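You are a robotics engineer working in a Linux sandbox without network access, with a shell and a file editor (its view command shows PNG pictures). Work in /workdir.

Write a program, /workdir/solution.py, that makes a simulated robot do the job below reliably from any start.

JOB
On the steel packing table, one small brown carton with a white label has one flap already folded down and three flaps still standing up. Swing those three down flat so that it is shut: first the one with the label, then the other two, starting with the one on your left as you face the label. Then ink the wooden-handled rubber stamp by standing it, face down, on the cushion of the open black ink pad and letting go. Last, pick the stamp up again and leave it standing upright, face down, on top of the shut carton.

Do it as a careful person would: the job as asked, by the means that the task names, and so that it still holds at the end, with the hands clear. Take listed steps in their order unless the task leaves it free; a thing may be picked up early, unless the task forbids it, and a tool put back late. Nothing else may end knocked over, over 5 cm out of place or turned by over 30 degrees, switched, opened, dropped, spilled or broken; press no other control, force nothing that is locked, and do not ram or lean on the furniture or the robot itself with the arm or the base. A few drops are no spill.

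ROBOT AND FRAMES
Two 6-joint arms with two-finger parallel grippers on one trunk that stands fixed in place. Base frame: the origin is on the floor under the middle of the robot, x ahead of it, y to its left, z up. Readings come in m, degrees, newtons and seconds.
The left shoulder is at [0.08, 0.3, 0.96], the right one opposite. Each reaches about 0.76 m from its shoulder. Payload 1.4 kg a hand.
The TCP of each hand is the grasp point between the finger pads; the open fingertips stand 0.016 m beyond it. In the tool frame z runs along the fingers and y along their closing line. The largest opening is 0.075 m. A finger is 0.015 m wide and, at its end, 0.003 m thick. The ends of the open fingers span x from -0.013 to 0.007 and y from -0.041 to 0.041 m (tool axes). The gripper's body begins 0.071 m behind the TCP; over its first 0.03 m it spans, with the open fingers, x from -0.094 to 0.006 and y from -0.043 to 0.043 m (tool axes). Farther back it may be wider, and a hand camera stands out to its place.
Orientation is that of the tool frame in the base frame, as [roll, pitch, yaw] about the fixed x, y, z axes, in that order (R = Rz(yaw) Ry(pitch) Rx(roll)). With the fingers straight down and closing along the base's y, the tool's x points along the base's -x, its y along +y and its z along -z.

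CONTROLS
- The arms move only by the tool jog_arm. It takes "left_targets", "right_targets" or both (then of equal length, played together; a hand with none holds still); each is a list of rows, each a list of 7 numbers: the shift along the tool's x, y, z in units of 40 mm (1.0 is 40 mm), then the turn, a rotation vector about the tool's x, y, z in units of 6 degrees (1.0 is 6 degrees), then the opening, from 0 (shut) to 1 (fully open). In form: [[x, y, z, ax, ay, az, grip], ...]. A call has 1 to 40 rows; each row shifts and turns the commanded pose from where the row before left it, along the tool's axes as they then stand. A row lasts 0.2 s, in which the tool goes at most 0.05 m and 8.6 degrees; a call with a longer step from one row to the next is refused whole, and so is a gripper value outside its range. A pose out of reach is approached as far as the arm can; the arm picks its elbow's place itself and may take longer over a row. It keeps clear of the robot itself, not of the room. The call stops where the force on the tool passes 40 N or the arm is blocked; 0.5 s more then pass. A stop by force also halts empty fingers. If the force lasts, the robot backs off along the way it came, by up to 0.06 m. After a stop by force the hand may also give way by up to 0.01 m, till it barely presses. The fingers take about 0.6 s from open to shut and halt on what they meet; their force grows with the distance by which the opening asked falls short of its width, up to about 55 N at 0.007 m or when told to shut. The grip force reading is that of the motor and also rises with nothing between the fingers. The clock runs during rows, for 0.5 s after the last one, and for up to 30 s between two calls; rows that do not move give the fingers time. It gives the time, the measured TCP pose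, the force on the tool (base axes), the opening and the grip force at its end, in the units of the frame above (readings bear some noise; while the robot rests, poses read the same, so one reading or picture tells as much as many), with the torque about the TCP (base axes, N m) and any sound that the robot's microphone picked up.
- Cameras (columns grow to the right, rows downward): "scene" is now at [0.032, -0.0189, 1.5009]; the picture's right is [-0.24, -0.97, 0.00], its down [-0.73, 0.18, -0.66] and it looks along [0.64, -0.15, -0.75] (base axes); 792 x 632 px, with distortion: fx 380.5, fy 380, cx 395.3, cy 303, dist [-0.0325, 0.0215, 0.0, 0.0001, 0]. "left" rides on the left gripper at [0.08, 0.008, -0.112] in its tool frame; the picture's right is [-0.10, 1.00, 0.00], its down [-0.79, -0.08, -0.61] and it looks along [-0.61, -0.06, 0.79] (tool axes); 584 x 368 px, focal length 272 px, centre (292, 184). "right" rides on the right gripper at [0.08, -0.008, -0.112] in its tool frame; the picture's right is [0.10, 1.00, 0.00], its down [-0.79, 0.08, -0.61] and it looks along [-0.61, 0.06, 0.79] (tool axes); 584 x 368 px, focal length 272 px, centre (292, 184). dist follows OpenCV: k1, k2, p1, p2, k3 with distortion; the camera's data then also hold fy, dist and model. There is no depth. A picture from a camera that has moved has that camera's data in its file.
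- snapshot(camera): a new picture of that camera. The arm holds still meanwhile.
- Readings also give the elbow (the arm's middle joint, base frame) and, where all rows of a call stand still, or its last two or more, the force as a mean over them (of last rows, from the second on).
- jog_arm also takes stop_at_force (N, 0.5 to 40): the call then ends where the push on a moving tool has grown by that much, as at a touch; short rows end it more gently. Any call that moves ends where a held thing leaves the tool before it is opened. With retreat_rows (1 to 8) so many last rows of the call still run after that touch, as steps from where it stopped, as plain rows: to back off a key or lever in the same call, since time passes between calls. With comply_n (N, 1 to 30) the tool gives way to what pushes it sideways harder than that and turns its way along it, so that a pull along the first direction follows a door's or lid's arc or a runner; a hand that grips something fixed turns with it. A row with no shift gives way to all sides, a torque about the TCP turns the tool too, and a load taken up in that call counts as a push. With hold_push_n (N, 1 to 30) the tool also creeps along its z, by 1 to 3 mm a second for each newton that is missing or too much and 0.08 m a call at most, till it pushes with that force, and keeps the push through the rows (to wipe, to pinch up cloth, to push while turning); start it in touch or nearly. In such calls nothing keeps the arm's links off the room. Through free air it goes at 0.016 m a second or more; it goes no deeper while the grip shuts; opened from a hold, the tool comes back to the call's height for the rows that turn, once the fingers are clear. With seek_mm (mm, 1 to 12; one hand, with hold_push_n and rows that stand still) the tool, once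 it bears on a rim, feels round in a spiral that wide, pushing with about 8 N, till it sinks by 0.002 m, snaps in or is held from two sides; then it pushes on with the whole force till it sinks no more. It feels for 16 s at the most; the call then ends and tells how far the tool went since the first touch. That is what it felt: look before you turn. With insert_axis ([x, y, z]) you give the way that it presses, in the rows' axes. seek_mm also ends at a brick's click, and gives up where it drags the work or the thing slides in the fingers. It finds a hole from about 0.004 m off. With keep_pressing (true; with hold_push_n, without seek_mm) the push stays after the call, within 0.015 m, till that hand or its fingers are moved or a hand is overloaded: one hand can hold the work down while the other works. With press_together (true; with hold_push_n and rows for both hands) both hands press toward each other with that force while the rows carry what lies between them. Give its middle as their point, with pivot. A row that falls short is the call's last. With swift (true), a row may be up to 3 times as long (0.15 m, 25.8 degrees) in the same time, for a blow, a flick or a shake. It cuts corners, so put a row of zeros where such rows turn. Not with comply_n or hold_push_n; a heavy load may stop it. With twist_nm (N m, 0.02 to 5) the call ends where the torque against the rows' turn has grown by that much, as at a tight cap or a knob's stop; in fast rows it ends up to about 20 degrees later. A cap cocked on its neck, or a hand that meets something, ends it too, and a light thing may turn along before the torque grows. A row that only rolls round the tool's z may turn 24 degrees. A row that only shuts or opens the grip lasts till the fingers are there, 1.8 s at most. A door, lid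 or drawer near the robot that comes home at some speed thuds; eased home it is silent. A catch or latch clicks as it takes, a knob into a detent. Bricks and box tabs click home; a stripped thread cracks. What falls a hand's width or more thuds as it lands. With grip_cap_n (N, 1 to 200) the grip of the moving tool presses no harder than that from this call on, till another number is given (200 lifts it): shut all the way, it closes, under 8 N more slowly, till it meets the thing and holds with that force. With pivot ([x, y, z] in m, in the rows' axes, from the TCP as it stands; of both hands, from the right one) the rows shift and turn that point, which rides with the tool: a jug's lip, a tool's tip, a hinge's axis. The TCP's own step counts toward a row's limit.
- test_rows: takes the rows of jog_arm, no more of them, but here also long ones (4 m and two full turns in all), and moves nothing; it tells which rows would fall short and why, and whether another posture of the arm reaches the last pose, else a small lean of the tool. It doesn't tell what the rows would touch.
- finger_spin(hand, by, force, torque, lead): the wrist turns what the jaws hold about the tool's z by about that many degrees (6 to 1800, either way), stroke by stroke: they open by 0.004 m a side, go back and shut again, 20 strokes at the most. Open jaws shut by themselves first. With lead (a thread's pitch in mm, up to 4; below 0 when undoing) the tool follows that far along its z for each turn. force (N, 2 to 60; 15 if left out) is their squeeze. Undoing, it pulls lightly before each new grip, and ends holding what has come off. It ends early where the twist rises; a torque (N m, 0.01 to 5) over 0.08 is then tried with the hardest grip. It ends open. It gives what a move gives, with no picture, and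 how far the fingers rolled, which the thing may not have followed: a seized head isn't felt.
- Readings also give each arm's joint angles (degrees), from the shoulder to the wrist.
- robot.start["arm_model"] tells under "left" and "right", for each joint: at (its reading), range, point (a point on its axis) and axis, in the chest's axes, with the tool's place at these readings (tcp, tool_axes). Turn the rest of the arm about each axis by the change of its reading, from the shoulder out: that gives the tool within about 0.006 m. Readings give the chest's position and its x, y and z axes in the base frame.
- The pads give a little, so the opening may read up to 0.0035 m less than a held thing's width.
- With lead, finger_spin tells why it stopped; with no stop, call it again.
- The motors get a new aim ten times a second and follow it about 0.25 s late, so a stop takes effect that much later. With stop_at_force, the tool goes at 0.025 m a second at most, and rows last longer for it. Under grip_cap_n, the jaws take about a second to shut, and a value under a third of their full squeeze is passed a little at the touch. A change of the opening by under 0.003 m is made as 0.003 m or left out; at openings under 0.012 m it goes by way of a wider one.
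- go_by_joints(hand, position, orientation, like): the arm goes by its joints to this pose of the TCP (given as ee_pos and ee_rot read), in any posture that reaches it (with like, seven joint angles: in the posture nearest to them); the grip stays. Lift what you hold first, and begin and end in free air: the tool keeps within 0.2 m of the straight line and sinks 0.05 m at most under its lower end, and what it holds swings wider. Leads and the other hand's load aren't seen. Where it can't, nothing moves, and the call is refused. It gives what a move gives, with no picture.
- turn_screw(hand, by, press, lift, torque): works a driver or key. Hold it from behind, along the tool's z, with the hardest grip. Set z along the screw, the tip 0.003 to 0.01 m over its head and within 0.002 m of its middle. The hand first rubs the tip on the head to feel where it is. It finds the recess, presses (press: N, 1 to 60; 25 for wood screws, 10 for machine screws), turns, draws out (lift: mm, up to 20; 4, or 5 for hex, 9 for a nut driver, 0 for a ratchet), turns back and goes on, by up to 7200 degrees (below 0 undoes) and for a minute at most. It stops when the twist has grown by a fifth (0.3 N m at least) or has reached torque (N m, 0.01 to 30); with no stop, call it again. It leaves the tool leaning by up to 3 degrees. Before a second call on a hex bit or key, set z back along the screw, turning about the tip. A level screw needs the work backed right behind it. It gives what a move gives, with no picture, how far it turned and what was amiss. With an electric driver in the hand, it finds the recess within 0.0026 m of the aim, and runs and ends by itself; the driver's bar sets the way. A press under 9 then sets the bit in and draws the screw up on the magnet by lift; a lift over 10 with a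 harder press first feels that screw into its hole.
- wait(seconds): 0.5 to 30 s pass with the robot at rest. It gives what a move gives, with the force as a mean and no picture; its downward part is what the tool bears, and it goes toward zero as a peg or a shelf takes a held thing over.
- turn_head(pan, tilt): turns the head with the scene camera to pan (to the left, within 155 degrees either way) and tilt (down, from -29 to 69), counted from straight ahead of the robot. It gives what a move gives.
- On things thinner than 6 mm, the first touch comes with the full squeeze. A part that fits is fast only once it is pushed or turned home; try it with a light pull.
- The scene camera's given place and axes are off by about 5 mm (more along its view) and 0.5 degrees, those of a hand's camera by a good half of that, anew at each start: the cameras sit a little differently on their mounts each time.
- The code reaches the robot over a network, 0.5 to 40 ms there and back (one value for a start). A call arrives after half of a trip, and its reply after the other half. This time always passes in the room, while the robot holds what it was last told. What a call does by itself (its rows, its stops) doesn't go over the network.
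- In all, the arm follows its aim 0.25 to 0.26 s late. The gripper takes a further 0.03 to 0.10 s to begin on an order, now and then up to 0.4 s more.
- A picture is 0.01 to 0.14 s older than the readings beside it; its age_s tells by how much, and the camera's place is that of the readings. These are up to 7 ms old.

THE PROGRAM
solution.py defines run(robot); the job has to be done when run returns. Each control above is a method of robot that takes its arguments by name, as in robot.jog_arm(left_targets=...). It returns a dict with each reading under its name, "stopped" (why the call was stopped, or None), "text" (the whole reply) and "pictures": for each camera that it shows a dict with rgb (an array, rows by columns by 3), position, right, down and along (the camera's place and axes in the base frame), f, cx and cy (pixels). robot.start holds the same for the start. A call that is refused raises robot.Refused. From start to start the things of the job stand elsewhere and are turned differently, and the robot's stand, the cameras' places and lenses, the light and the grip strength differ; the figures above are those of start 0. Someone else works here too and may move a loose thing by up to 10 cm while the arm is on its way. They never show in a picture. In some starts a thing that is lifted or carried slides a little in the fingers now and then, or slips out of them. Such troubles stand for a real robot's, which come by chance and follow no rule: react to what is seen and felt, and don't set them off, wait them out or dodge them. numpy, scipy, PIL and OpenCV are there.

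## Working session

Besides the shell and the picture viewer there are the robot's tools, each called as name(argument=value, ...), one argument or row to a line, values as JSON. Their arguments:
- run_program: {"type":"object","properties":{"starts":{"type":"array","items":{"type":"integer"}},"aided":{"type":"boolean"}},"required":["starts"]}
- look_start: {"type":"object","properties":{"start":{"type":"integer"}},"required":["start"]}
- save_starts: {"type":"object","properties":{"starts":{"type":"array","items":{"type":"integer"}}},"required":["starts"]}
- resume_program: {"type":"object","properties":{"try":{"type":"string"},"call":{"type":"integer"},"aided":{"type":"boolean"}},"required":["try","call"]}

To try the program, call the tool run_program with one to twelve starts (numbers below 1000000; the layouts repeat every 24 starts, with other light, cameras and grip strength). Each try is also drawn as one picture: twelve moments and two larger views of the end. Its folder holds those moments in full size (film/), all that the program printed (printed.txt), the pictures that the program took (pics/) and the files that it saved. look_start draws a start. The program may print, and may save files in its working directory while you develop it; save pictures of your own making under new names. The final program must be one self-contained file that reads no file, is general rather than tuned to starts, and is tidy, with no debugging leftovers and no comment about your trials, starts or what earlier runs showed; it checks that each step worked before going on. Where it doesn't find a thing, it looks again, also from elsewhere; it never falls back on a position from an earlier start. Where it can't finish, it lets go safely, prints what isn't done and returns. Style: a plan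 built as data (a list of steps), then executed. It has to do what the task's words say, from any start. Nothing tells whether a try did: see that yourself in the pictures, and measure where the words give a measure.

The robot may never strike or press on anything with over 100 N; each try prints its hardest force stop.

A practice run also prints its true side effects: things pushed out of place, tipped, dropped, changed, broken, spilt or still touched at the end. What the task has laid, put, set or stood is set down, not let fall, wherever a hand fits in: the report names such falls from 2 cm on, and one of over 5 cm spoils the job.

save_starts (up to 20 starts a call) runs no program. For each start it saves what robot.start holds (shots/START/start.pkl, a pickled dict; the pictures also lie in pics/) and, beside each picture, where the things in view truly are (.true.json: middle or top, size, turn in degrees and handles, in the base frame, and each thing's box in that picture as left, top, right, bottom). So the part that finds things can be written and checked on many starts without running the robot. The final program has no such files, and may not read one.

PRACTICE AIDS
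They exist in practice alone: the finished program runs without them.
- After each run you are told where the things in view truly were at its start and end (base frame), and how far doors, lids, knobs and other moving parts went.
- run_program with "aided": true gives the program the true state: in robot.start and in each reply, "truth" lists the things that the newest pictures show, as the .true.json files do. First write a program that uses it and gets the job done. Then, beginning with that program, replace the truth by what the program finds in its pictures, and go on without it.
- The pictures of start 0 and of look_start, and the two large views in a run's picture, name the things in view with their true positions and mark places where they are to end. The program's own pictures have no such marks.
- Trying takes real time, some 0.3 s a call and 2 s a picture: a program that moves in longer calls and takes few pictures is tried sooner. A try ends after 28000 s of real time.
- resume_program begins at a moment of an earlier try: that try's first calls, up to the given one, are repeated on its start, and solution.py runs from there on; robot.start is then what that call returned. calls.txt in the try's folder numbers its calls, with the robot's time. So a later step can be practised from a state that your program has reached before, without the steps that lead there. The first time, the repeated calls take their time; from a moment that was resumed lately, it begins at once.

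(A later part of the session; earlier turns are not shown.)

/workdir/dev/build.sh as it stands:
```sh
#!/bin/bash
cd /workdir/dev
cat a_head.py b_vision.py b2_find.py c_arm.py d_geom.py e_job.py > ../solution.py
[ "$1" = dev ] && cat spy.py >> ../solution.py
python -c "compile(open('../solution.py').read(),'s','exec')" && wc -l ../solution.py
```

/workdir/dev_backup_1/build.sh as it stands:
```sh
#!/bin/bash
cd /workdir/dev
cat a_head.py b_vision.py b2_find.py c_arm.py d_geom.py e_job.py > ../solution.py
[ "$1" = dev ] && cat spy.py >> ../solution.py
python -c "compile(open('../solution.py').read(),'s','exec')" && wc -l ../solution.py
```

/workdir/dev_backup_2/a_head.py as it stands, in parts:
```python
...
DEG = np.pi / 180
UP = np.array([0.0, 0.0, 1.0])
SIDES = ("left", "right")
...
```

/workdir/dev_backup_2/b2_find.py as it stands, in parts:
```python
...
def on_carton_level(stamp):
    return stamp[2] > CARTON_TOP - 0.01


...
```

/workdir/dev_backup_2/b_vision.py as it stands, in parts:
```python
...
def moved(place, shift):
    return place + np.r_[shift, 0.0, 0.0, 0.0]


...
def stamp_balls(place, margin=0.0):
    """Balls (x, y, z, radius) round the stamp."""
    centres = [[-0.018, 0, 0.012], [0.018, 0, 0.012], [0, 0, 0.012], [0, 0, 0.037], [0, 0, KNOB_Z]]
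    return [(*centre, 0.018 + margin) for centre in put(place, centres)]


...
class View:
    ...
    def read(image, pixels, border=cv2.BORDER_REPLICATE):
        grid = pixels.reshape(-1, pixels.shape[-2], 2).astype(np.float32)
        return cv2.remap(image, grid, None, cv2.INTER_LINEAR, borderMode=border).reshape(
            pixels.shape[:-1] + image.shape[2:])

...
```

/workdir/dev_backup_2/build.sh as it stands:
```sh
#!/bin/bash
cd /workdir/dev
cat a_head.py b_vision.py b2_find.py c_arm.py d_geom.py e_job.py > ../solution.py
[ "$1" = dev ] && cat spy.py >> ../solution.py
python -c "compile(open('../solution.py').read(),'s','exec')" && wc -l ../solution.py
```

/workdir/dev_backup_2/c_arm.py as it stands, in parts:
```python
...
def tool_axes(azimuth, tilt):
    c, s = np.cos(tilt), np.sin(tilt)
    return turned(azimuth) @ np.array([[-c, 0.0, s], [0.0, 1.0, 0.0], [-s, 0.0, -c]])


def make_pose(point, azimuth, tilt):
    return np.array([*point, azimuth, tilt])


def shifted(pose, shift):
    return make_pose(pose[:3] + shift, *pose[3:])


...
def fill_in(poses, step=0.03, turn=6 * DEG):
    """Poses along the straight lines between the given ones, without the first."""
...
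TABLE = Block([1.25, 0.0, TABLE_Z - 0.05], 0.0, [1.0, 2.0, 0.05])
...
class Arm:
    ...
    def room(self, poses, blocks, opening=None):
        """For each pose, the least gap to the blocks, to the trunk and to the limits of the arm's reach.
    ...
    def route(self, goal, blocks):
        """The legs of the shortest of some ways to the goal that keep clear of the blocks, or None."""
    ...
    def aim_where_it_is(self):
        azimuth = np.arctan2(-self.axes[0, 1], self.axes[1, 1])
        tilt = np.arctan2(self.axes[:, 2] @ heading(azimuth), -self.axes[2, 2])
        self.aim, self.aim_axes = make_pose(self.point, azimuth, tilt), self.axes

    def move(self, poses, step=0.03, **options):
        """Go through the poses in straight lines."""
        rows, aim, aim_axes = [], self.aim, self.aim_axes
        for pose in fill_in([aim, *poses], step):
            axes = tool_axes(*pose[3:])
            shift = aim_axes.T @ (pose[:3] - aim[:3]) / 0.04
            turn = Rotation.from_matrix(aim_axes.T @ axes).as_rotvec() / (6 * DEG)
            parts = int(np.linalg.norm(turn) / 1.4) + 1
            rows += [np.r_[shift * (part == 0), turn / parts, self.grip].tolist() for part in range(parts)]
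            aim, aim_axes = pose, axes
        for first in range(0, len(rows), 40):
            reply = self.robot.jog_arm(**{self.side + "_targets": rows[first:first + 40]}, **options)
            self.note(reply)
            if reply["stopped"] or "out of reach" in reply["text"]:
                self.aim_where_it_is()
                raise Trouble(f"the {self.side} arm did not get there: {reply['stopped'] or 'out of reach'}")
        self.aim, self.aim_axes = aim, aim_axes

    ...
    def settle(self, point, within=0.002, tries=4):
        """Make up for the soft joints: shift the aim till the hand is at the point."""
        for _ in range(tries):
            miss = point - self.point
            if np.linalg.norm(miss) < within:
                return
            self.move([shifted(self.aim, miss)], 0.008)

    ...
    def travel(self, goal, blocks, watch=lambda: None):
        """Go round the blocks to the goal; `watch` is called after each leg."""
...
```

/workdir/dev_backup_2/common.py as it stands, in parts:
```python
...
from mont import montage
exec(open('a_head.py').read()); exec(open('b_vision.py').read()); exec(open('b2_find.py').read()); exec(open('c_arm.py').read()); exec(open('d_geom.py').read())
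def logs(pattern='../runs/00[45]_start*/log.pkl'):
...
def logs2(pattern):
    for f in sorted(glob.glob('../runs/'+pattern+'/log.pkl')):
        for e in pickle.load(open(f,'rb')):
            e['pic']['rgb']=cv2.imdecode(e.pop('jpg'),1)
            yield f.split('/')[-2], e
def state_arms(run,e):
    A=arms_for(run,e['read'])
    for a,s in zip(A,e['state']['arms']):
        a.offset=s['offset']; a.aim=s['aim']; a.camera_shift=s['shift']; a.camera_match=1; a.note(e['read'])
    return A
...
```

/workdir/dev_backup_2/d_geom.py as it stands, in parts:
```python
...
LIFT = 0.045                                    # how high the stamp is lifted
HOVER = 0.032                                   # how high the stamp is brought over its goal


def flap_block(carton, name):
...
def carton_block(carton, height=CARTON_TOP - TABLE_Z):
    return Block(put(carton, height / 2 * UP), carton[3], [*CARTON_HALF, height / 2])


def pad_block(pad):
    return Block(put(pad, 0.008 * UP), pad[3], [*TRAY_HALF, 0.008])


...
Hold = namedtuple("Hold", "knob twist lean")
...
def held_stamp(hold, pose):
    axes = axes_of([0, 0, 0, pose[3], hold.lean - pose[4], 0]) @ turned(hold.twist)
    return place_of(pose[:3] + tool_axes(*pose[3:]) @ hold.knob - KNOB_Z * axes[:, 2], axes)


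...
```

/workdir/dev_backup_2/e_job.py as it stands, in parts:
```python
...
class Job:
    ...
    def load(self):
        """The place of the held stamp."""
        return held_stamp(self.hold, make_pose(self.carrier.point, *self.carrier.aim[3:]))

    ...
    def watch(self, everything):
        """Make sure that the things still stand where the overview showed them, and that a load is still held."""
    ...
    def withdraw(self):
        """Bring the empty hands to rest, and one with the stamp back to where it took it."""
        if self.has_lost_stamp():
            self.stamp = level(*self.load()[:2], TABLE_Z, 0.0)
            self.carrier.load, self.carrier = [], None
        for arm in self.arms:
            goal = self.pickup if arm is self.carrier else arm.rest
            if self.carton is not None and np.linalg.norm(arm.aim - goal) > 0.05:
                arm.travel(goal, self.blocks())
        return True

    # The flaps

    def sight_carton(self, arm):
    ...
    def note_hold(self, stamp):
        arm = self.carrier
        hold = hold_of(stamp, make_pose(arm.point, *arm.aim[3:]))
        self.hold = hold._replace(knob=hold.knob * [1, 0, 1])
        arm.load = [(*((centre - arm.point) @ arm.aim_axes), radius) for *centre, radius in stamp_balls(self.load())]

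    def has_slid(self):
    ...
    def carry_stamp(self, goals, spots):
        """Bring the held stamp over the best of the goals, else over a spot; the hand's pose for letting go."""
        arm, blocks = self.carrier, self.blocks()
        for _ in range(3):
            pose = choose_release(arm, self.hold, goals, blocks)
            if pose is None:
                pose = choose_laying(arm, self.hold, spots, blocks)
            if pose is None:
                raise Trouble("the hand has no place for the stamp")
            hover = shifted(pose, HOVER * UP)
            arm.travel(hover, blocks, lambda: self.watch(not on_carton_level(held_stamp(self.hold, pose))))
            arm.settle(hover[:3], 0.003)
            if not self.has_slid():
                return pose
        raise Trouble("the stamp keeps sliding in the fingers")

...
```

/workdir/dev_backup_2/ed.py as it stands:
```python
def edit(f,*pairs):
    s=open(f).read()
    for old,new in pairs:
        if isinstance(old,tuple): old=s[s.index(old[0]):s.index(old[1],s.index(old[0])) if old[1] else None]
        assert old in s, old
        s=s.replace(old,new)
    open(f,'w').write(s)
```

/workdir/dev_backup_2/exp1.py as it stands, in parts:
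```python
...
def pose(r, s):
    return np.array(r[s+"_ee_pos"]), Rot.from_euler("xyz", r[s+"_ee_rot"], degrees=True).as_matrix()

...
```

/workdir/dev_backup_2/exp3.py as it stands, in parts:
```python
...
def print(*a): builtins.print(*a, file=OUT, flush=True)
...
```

View /tmp/m.png

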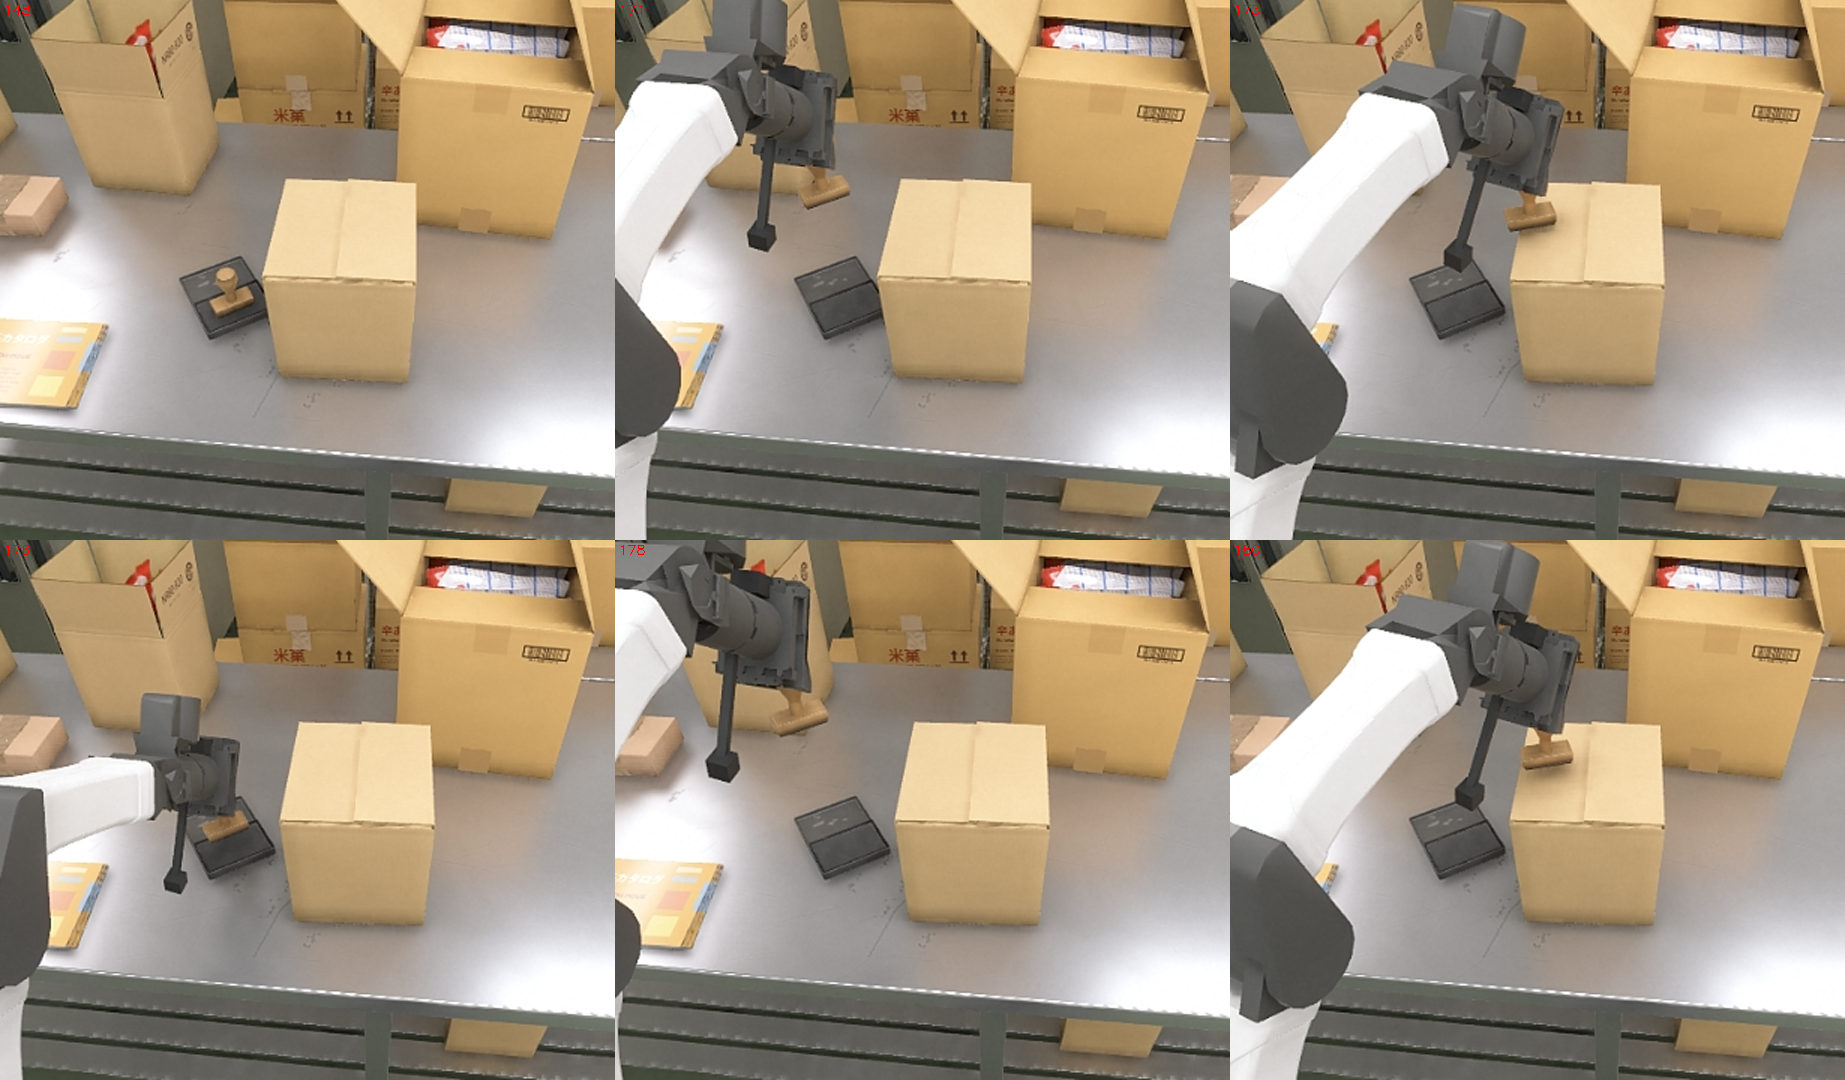

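```bash
cd /workdir/dev; cat > v.py <<'E'
exec(open('common.py').read())
E_={e['call']:(run,e) for run,e in logs2('018_start8017')}
run,e=E_[171]
A=state_arms(run,e); a=A[0]; st=e['state']; hold=Hold(*st['hold'])
a.aim=make_pose([0.642,0.268,0.94],-0.053,1.047); a.point=a.aim[:3].copy(); a.aim_axes=tool_axes(*a.aim[3:])
a.load=[(*((c-a.point)@a.aim_axes),r) for *c,r in stamp_balls(held_stamp(hold,a.aim))]
blocks=[TABLE,carton_block(st['carton']),pad_block(st['pad'])]
goal=make_pose([0.615,0.134,1.089],-0.292,1.047)
way=a.route(goal,blocks); print([np.round(l[-1],3) for l in way])
path=np.array(fill_in(sum(way,[a.aim])))
print(np.round(a.room(path,blocks),3)); print(np.round(a.room(path,[]),3)); print(a.room([a.aim,goal],blocks))
E
python v.py
grep -h "take_stamp\|line_up" ../runs/018*/out.txt | cut -c1-100 | head -60
```

```text
[array([ 0.642,  0.268,  1.08 , -0.053,  1.047]), array([ 0.615,  0.134,  1.089, -0.292,  1.047]), array([ 0.615,  0.134,  1.089, -0.292,  1.047])]
[0.039 0.053 0.055 0.051 0.034 0.035 0.025 0.023 0.025 0.026 0.026]
[0.095 0.082 0.067 0.051 0.034 0.035 0.036 0.035 0.033 0.031 0.031]
[0.03470943 0.02646285]
  [92] line_up offset [-13   3   2] miss [ 3  1 -4] (14s)
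  [96] take_stamp open 0.0289 lag [ -2   2 -13] (31s)
  [131] line_up offset [-6 -4 -4] miss [-2  0  1] (17s)
  [135] take_stamp open 0.0294 lag [ -2  -1 -13] (32s)
  [79] line_up offset [-4  3 -8] miss [-2  2 -4] (24s)
  [83] take_stamp open 0.0288 lag [ -9   5 -13] (39s)
  [121] line_up offset [  1   2 -24] miss [-2  0 -1] (35s)
  [125] take_stamp open 0.0293 lag [ -9   4 -27] (45s)
  [165] line_up offset [  1  -1 -25] miss [-1  1 -1] (23s)
  [169] take_stamp open 0.0295 lag [ -8   2 -26] (33s)
  [89] line_up offset [-4 -3  8] miss [-3  3  0] (16s)
  [93] take_stamp open 0.0293 lag [ -4   2 -15] (29s)
  [129] line_up offset [-5 -3  8] miss [ 0  3 -1] (20s)
  [133] take_stamp open 0.0294 lag [ -2   1 -23] (32s)
  [93] line_up offset [  6   7 -10] miss [-2  0 -1] (19s)
  [96] take_stamp open 0.0294 lag [ -4  -2 -13] (33s)
  [127] line_up offset [12 10 -9] miss [3 1 1] (18s)
  [131] take_stamp open 0.0296 lag [ -2  -1 -14] (29s)
  [84] line_up offset [ 2 12 -8] miss [ 0 -2 -1] (14s)
  [88] take_stamp open 0.0293 lag [ -2   4 -12] (30s)
  [125] line_up offset [  2 -11 -10] miss [3 3 0] (19s)
  [130] take_stamp open 0.0295 lag [ -3  -2 -12] (36s)
  [77] line_up offset [ -7   4 -12] miss [-2  0 -1] (20s)
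  [81] take_stamp open 0.0293 lag [ 1  1 -8] (33s)
  [114] line_up offset [ -9  10 -13] miss [ 2 -1  1] (20s)
  [119] take_stamp open 0.0295 lag [3 1 0] (31s)
  [85] line_up offset [10  2 -4] miss [ 2  3 -2] (13s)
  [89] take_stamp open 0.0292 lag [ -4   1 -10] (27s)
  [119] line_up offset [11  5 -9] miss [4 2 1] (18s)
  [123] take_stamp open 0.0297 lag [-15   0 -28] (29s)
  [86] line_up offset [-1 -5 -2] miss [ 0 -2  0] (16s)
  [90] take_stamp open 0.0294 lag [-6  0 -9] (30s)
  [127] line_up offset [-2 -3 -5] miss [ 4  1 -1] (17s)
  [131] take_stamp open 0.0294 lag [ -6  -2 -14] (29s)
```

```bash
cd /workdir/dev; sed -n 100,110p ../runs/018_start8022/calls.txt; grep -h "short call" ../runs/*/out.txt | cut -c1-230 | head -30
```

```text
100 197.7 s jog_arm
101 198.7 s jog_arm
102 199.6 s jog_arm
103 200.5 s jog_arm
104 201.6 s jog_arm
105 203.1 s jog_arm
106 204.1 s jog_arm
107 209.0 s jog_arm
108 209.0 s snapshot
109 221.4 s snapshot
110 240.2 s jog_arm
  !!! short call 83 ['left hand out of reach, approached as far as the arm can: row 20 (row 20: joint 4 at its end (1 is at the shoulder); short by 0.023 m and 5.0 degrees)']
  !!! short call 93 ['left hand out of reach, approached as far as the arm can: row 19 (row 19: joint 4 at its end (1 is at the shoulder); short by 0.008 m and 2.0 degrees)']
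  !!! short call 103 ['left hand out of reach, approached as far as the arm can: row 20 (row 20: joint 4 at its end (1 is at the shoulder); short by 0.023 m and 5.0 degrees)']
  !!! short call 113 ['left hand out of reach, approached as far as the arm can: row 19 (row 19: joint 4 at its end (1 is at the shoulder); short by 0.01 m and 2.0 degrees)']
  !!! short call 123 ['left hand out of reach, approached as far as the arm can: row 19 (row 19: joint 4 at its end (1 is at the shoulder); short by 0.01 m and 2.0 degrees)']
  !!! short call 133 ['left hand out of reach, approached as far as the arm can: row 20 (row 20: joint 4 at its end (1 is at the shoulder); short by 0.023 m and 5.0 degrees)']
  !!! short call 143 ['left hand out of reach, approached as far as the arm can: row 19 (row 19: joint 4 at its end (1 is at the shoulder); short by 0.012 m and 2.0 degrees)']
  !!! short call 153 ['left hand out of reach, approached as far as the arm can: row 20 (row 20: joint 4 at its end (1 is at the shoulder); short by 0.024 m and 5.0 degrees)']
  !!! short call 163 ['left hand out of reach, approached as far as the arm can: row 19 (row 19: joint 4 at its end (1 is at the shoulder); short by 0.013 m and 2.0 degrees)']
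  !!! short call 173 ['left hand out of reach, approached as far as the arm can: row 20 (row 20: joint 4 at its end (1 is at the shoulder); short by 0.024 m and 5.0 degrees)']
  !!! short call 78 ['left hand out of reach, approached as far as the arm can: row 17 (row 17: joint 4 at its end (1 is at the shoulder); short by 0.028 m and 5.0 degrees)']
  !!! short call 88 ['left hand out of reach, approached as far as the arm can: row 17 (row 17: joint 4 at its end (1 is at the shoulder); short by 0.028 m and 5.0 degrees)']
  !!! short call 98 ['left hand out of reach, approached as far as the arm can: row 16 (row 16: joint 4 at its end (1 is at the shoulder); short by 0.009 m and 2.0 degrees)']
  !!! short call 108 ['left hand out of reach, approached as far as the arm can: row 17 (row 17: joint 4 at its end (1 is at the shoulder); short by 0.027 m and 5.0 degrees)']
  !!! short call 118 ['left hand out of reach, approached as far as the arm can: row 16 (row 16: joint 4 at its end (1 is at the shoulder); short by 0.009 m and 2.0 degrees)']
  !!! short call 128 ['left hand out of reach, approached as far as the arm can: row 17 (row 17: joint 4 at its end (1 is at the shoulder); short by 0.029 m and 5.0 degrees)']
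  !!! short call 138 ['left hand out of reach, approached as far as the arm can: row 16 (row 16: joint 4 at its end (1 is at the shoulder); short by 0.01 m and 2.0 degrees)']
  !!! short call 148 ['left hand out of reach, approached as far as the arm can: row 17 (row 17: joint 4 at its end (1 is at the shoulder); short by 0.028 m and 5.0 degrees)']
  !!! short call 158 ['left hand out of reach, approached as far as the arm can: row 17 (row 17: joint 4 at its end (1 is at the shoulder); short by 0.028 m and 5.0 degrees)']
  !!! short call 168 ['left hand out of reach, approached as far as the arm can: row 17 (row 17: joint 4 at its end (1 is at the shoulder); short by 0.028 m and 5.0 degrees)']
  !!! short call 37 ['right hand out of reach, approached as far as the arm can: row 5 (row 5: the arm is stretched; short by 0.007 m and 0.0 degrees)']
  !!! short call 28 ["right hand out of reach, approached as far as the arm can: row 5 (row 5: the arm can't take that pose from this posture; short by 0.008 m and 0.0 degrees)"]
  !!! short call 31 ["right hand out of reach, approached as far as the arm can: row 5 (row 5: the arm can't take that pose from this posture; short by 0.012 m and 0.0 degrees)"]
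  !!! short call 24 ["left hand out of reach, approached as far as the arm can: row 5 (row 5: the arm can't take that pose from this posture; short by 0.01 m and 0.0 degrees)"]
  !!! short call 22 ["left hand out of reach, approached as far as the arm can: row 4 (row 4: the arm can't take that pose from this posture; short by 0.013 m and 0.0 degrees)"]
  !!! short call 105 ["left hand out of reach, approached as far as the arm can: row 1 (row 1: the arm can't take that pose from this posture; short by 0.0 m and 3.0 degrees)"]
  !!! short call 143 ["left hand out of reach, approached as far as the arm can: row 1 (row 1: the arm can't take that pose from this posture; short by 0.0 m and 4.0 degrees)"]
  !!! short call 152 ["left hand out of reach, approached as far as the arm can: row 1 (row 1: the arm can't take that pose from this posture; short by 0.0 m and 3.0 degrees)"]
```

```bash
cd /workdir/dev; cat > v.py <<'E'
exec(open('common.py').read())
for r in ('018_start8022','018_start8023'):
  for run,e in logs2(r):
    if e['who'][0]=='overviews': print(run,e['call'],e['read']['left_ee_pos'],e['read']['left_ee_rot'],np.round(e['state']['arms'][0]['aim'][:3]-e['state']['arms'][0]['offset'],3),np.round(e['state']['arms'][0]['aim'][3:]/DEG))
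E
python v.py
```

```text
018_start8022 6 [0.1996, 0.5408, 1.0006] [-180.0, 19.8, -120.5] [0.2   0.543 1.   ] [60. 20.]
018_start8022 7 [0.1996, 0.5408, 1.0006] [-180.0, 19.8, -120.5] [0.2   0.543 1.   ] [60. 20.]
018_start8022 39 [0.2021, 0.5455, 1.0024] [179.8, 20.4, -120.4] [0.2   0.543 1.   ] [60. 20.]
018_start8022 40 [0.2021, 0.5455, 1.0024] [179.8, 20.4, -120.4] [0.2   0.543 1.   ] [60. 20.]
018_start8022 55 [0.2009, 0.548, 0.9995] [179.8, 20.2, -120.4] [0.2   0.543 1.   ] [60. 20.]
018_start8022 56 [0.2009, 0.548, 0.9995] [179.8, 20.2, -120.4] [0.2   0.543 1.   ] [60. 20.]
018_start8022 73 [0.1995, 0.5472, 0.9988] [179.8, 20.1, -120.3] [0.2   0.543 1.   ] [60. 20.]
018_start8022 74 [0.1995, 0.5472, 0.9988] [179.8, 20.1, -120.3] [0.2   0.543 1.   ] [60. 20.]
018_start8022 108 [0.1767, 0.5413, 0.9946] [179.2, 19.3, -120.3] [0.19  0.54  1.004] [60. 20.]
018_start8022 109 [0.1767, 0.5413, 0.9946] [179.2, 19.3, -120.3] [0.19  0.54  1.004] [60. 20.]
018_start8022 146 [0.1824, 0.5425, 0.9925] [179.3, 20.1, -120.2] [0.189 0.538 1.009] [60. 20.]
018_start8023 6 [0.1988, 0.5388, 0.9983] [179.9, 19.5, -120.5] [0.2   0.542 1.   ] [60. 20.]
018_start8023 7 [0.1988, 0.5388, 0.9983] [179.9, 19.5, -120.5] [0.2   0.542 1.   ] [60. 20.]
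018_start8023 40 [0.2003, 0.5414, 1.0087] [179.9, 20.3, -120.1] [0.2   0.541 1.006] [60. 20.]
018_start8023 41 [0.2003, 0.5414, 1.0087] [179.9, 20.3, -120.1] [0.2   0.541 1.006] [60. 20.]
018_start8023 58 [0.2015, 0.5422, 1.0065] [179.9, 20.4, -120.2] [0.2   0.541 1.006] [60. 20.]
018_start8023 59 [0.2015, 0.5422, 1.0065] [179.9, 20.4, -120.2] [0.2   0.541 1.006] [60. 20.]
018_start8023 74 [0.2009, 0.5408, 1.0058] [179.9, 20.3, -120.1] [0.2   0.541 1.006] [60. 20.]
018_start8023 75 [0.2009, 0.5408, 1.0058] [179.9, 20.3, -120.1] [0.2   0.541 1.006] [60. 20.]
018_start8023 112 [0.2002, 0.5456, 0.9955] [179.9, 19.2, -120.4] [0.201 0.547 1.002] [60. 20.]
018_start8023 113 [0.2002, 0.5456, 0.9955] [179.9, 19.2, -120.4] [0.201 0.547 1.002] [60. 20.]
018_start8023 155 [0.1979, 0.5498, 0.9931] [180.0, 20.4, -120.0] [0.202 0.545 1.005] [60. 20.]
```

```bash
cd /workdir/dev; cat > v.py <<'E'
from ed import edit
edit('c_arm.py',
('''            if reply["stopped"] or "out of reach" in reply["text"]:
''','''            if reply["stopped"] or "out of reach" in reply["text"] and not np.allclose(poses, self.aim):
'''))
edit('d_geom.py',
('''HOVER = 0.032                                   # how high the stamp is brought over its goal
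''','''HOVER = 0.032                                   # how high the stamp is brought over its goal
SAG = 0.025                                     # how far a hand that carries it may hang below its aim
'''))
edit('e_job.py',
('''        arm.load = [(*((centre - arm.point) @ arm.aim_axes), radius) for *centre, radius in stamp_balls(self.load())]
''','''        balls = stamp_balls(self.load()) + stamp_balls(moved(self.load(), -SAG * UP))
        arm.load = [(*((centre - arm.point) @ arm.aim_axes), radius) for *centre, radius in balls]
'''),
('''            hover = shifted(pose, HOVER * UP)
            arm.travel(hover, blocks, lambda: self.watch(not on_carton_level(held_stamp(self.hold, pose))))
            arm.settle(hover[:3], 0.003)
''','''            arrivals = [shifted(pose, (HOVER + rise) * UP) for rise in (SAG, SAG / 2, 0.0)]
            arm.travel(arrivals[arm.room(arrivals, blocks).argmax()], blocks,
                       lambda: self.watch(not on_carton_level(held_stamp(self.hold, pose))))
            arm.settle(pose[:3] + HOVER * UP, 0.003)
'''),
('''                arm.travel(goal, self.blocks())
        return True
''','''                arm.travel(goal, self.blocks())
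            if arm is not self.carrier and np.linalg.norm(arm.point - arm.aim[:3]) > 0.012:
                arm.aim_where_it_is()       # a move that was cut short has left the aim in doubt
        return True
'''))
E
python v.py
cat > v.py <<'E'
exec(open('common.py').read())
# how far is the read pose from the aim at rest, in undisturbed runs?
for run,e in logs2('018_start80[12][0-16-9]'):
    if e['who'][0]=='overviews' and e['state']:
        print(run[-4:],e['call'],[ (np.round(1000*(np.array(e['read'][s+'_ee_pos'])+a['offset']-a['aim'][:3]))).astype(int).tolist() for s,a in zip(SIDES,e['state']['arms'])],end=' | ')
E
python v.py | tr '|' '\n' | awk 'NR%2==1' | cut -c1-80
```

```text
8016 6 [[-2, -3, -1], [0, -1, 2]] 
 8016 41 [[-2, -2, -1], [1, -2, 3]] 
 8016 62 [[1, -3, 0], [0, -1, 2]] 
 8016 77 [[1, -1, 1], [3, -2, 0]] 
 8016 117 [[-1, -3, -1], [1, -1, -1]] 
 8016 158 [[-1, -1, 0], [1, 0, -1]] 
 8017 7 [[0, -1, -1], [0, 4, -2]] 
 8017 28 [[-1, 5, 6], [0, 3, -1]] 
 8017 45 [[-2, 6, 8], [0, 2, -1]] 
 8017 65 [[-3, 6, 7], [1, 1, 0]] 
 8017 105 [[-1, 5, 6], [0, 1, 1]] 
 8017 148 [[-2, 3, 2], [0, 0, 0]] 
 8017 201 [[0, 6, 5], [0, 1, 0]] 
 8018 7 [[-2, -2, -1], [-1, 2, -3]] 
 8018 41 [[-2, -1, 0], [2, -2, -2]] 
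 8018 61 [[2, 0, 0], [1, -1, -2]] 
 8018 79 [[1, 0, 0], [4, -1, 0]] 
 8018 119 [[1, -2, -5], [3, 0, -1]] 
 8019 6 [[0, -3, -3], [-2, 3, -1]] 
 8019 40 [[3, 0, 3], [-1, 1, 0]] 
 8019 56 [[3, 3, -1], [-1, 0, 0]] 
 8019 75 [[1, 2, -2], [0, 0, -2]] 
 8019 116 [[1, 4, -2], [0, -1, -2]] 
 8019 154 [[2, 3, -1], [-1, -1, -2]] 
 8020 7 [[-1, -4, -1], [-1, 4, 0]] 
 8020 42 [[-1, -3, -1], [1, -2, 3]] 
 8020 58 [[0, 0, 0], [0, -1, 2]] 
 8020 74 [[0, 1, 1], [1, -3, 0]] 
 8020 115 [[1, 1, -3], [0, -1, -1]] 
 8021 6 [[-1, -1, 1], [-2, 4, 0]] 
 8021 25 [[5, 6, -4], [-2, 1, 1]] 
 8021 45 [[7, 4, -3], [-1, 0, 2]] 
 8021 62 [[5, 2, -5], [1, -1, -1]] 
 8021 104 [[3, 3, -7], [0, -1, -1]] 
 8021 139 [[6, 5, -4], [-1, 0, -1]] 
```

```bash
cd /workdir/dev; ./build.sh dev
```

```text
1620 ../solution.py
```

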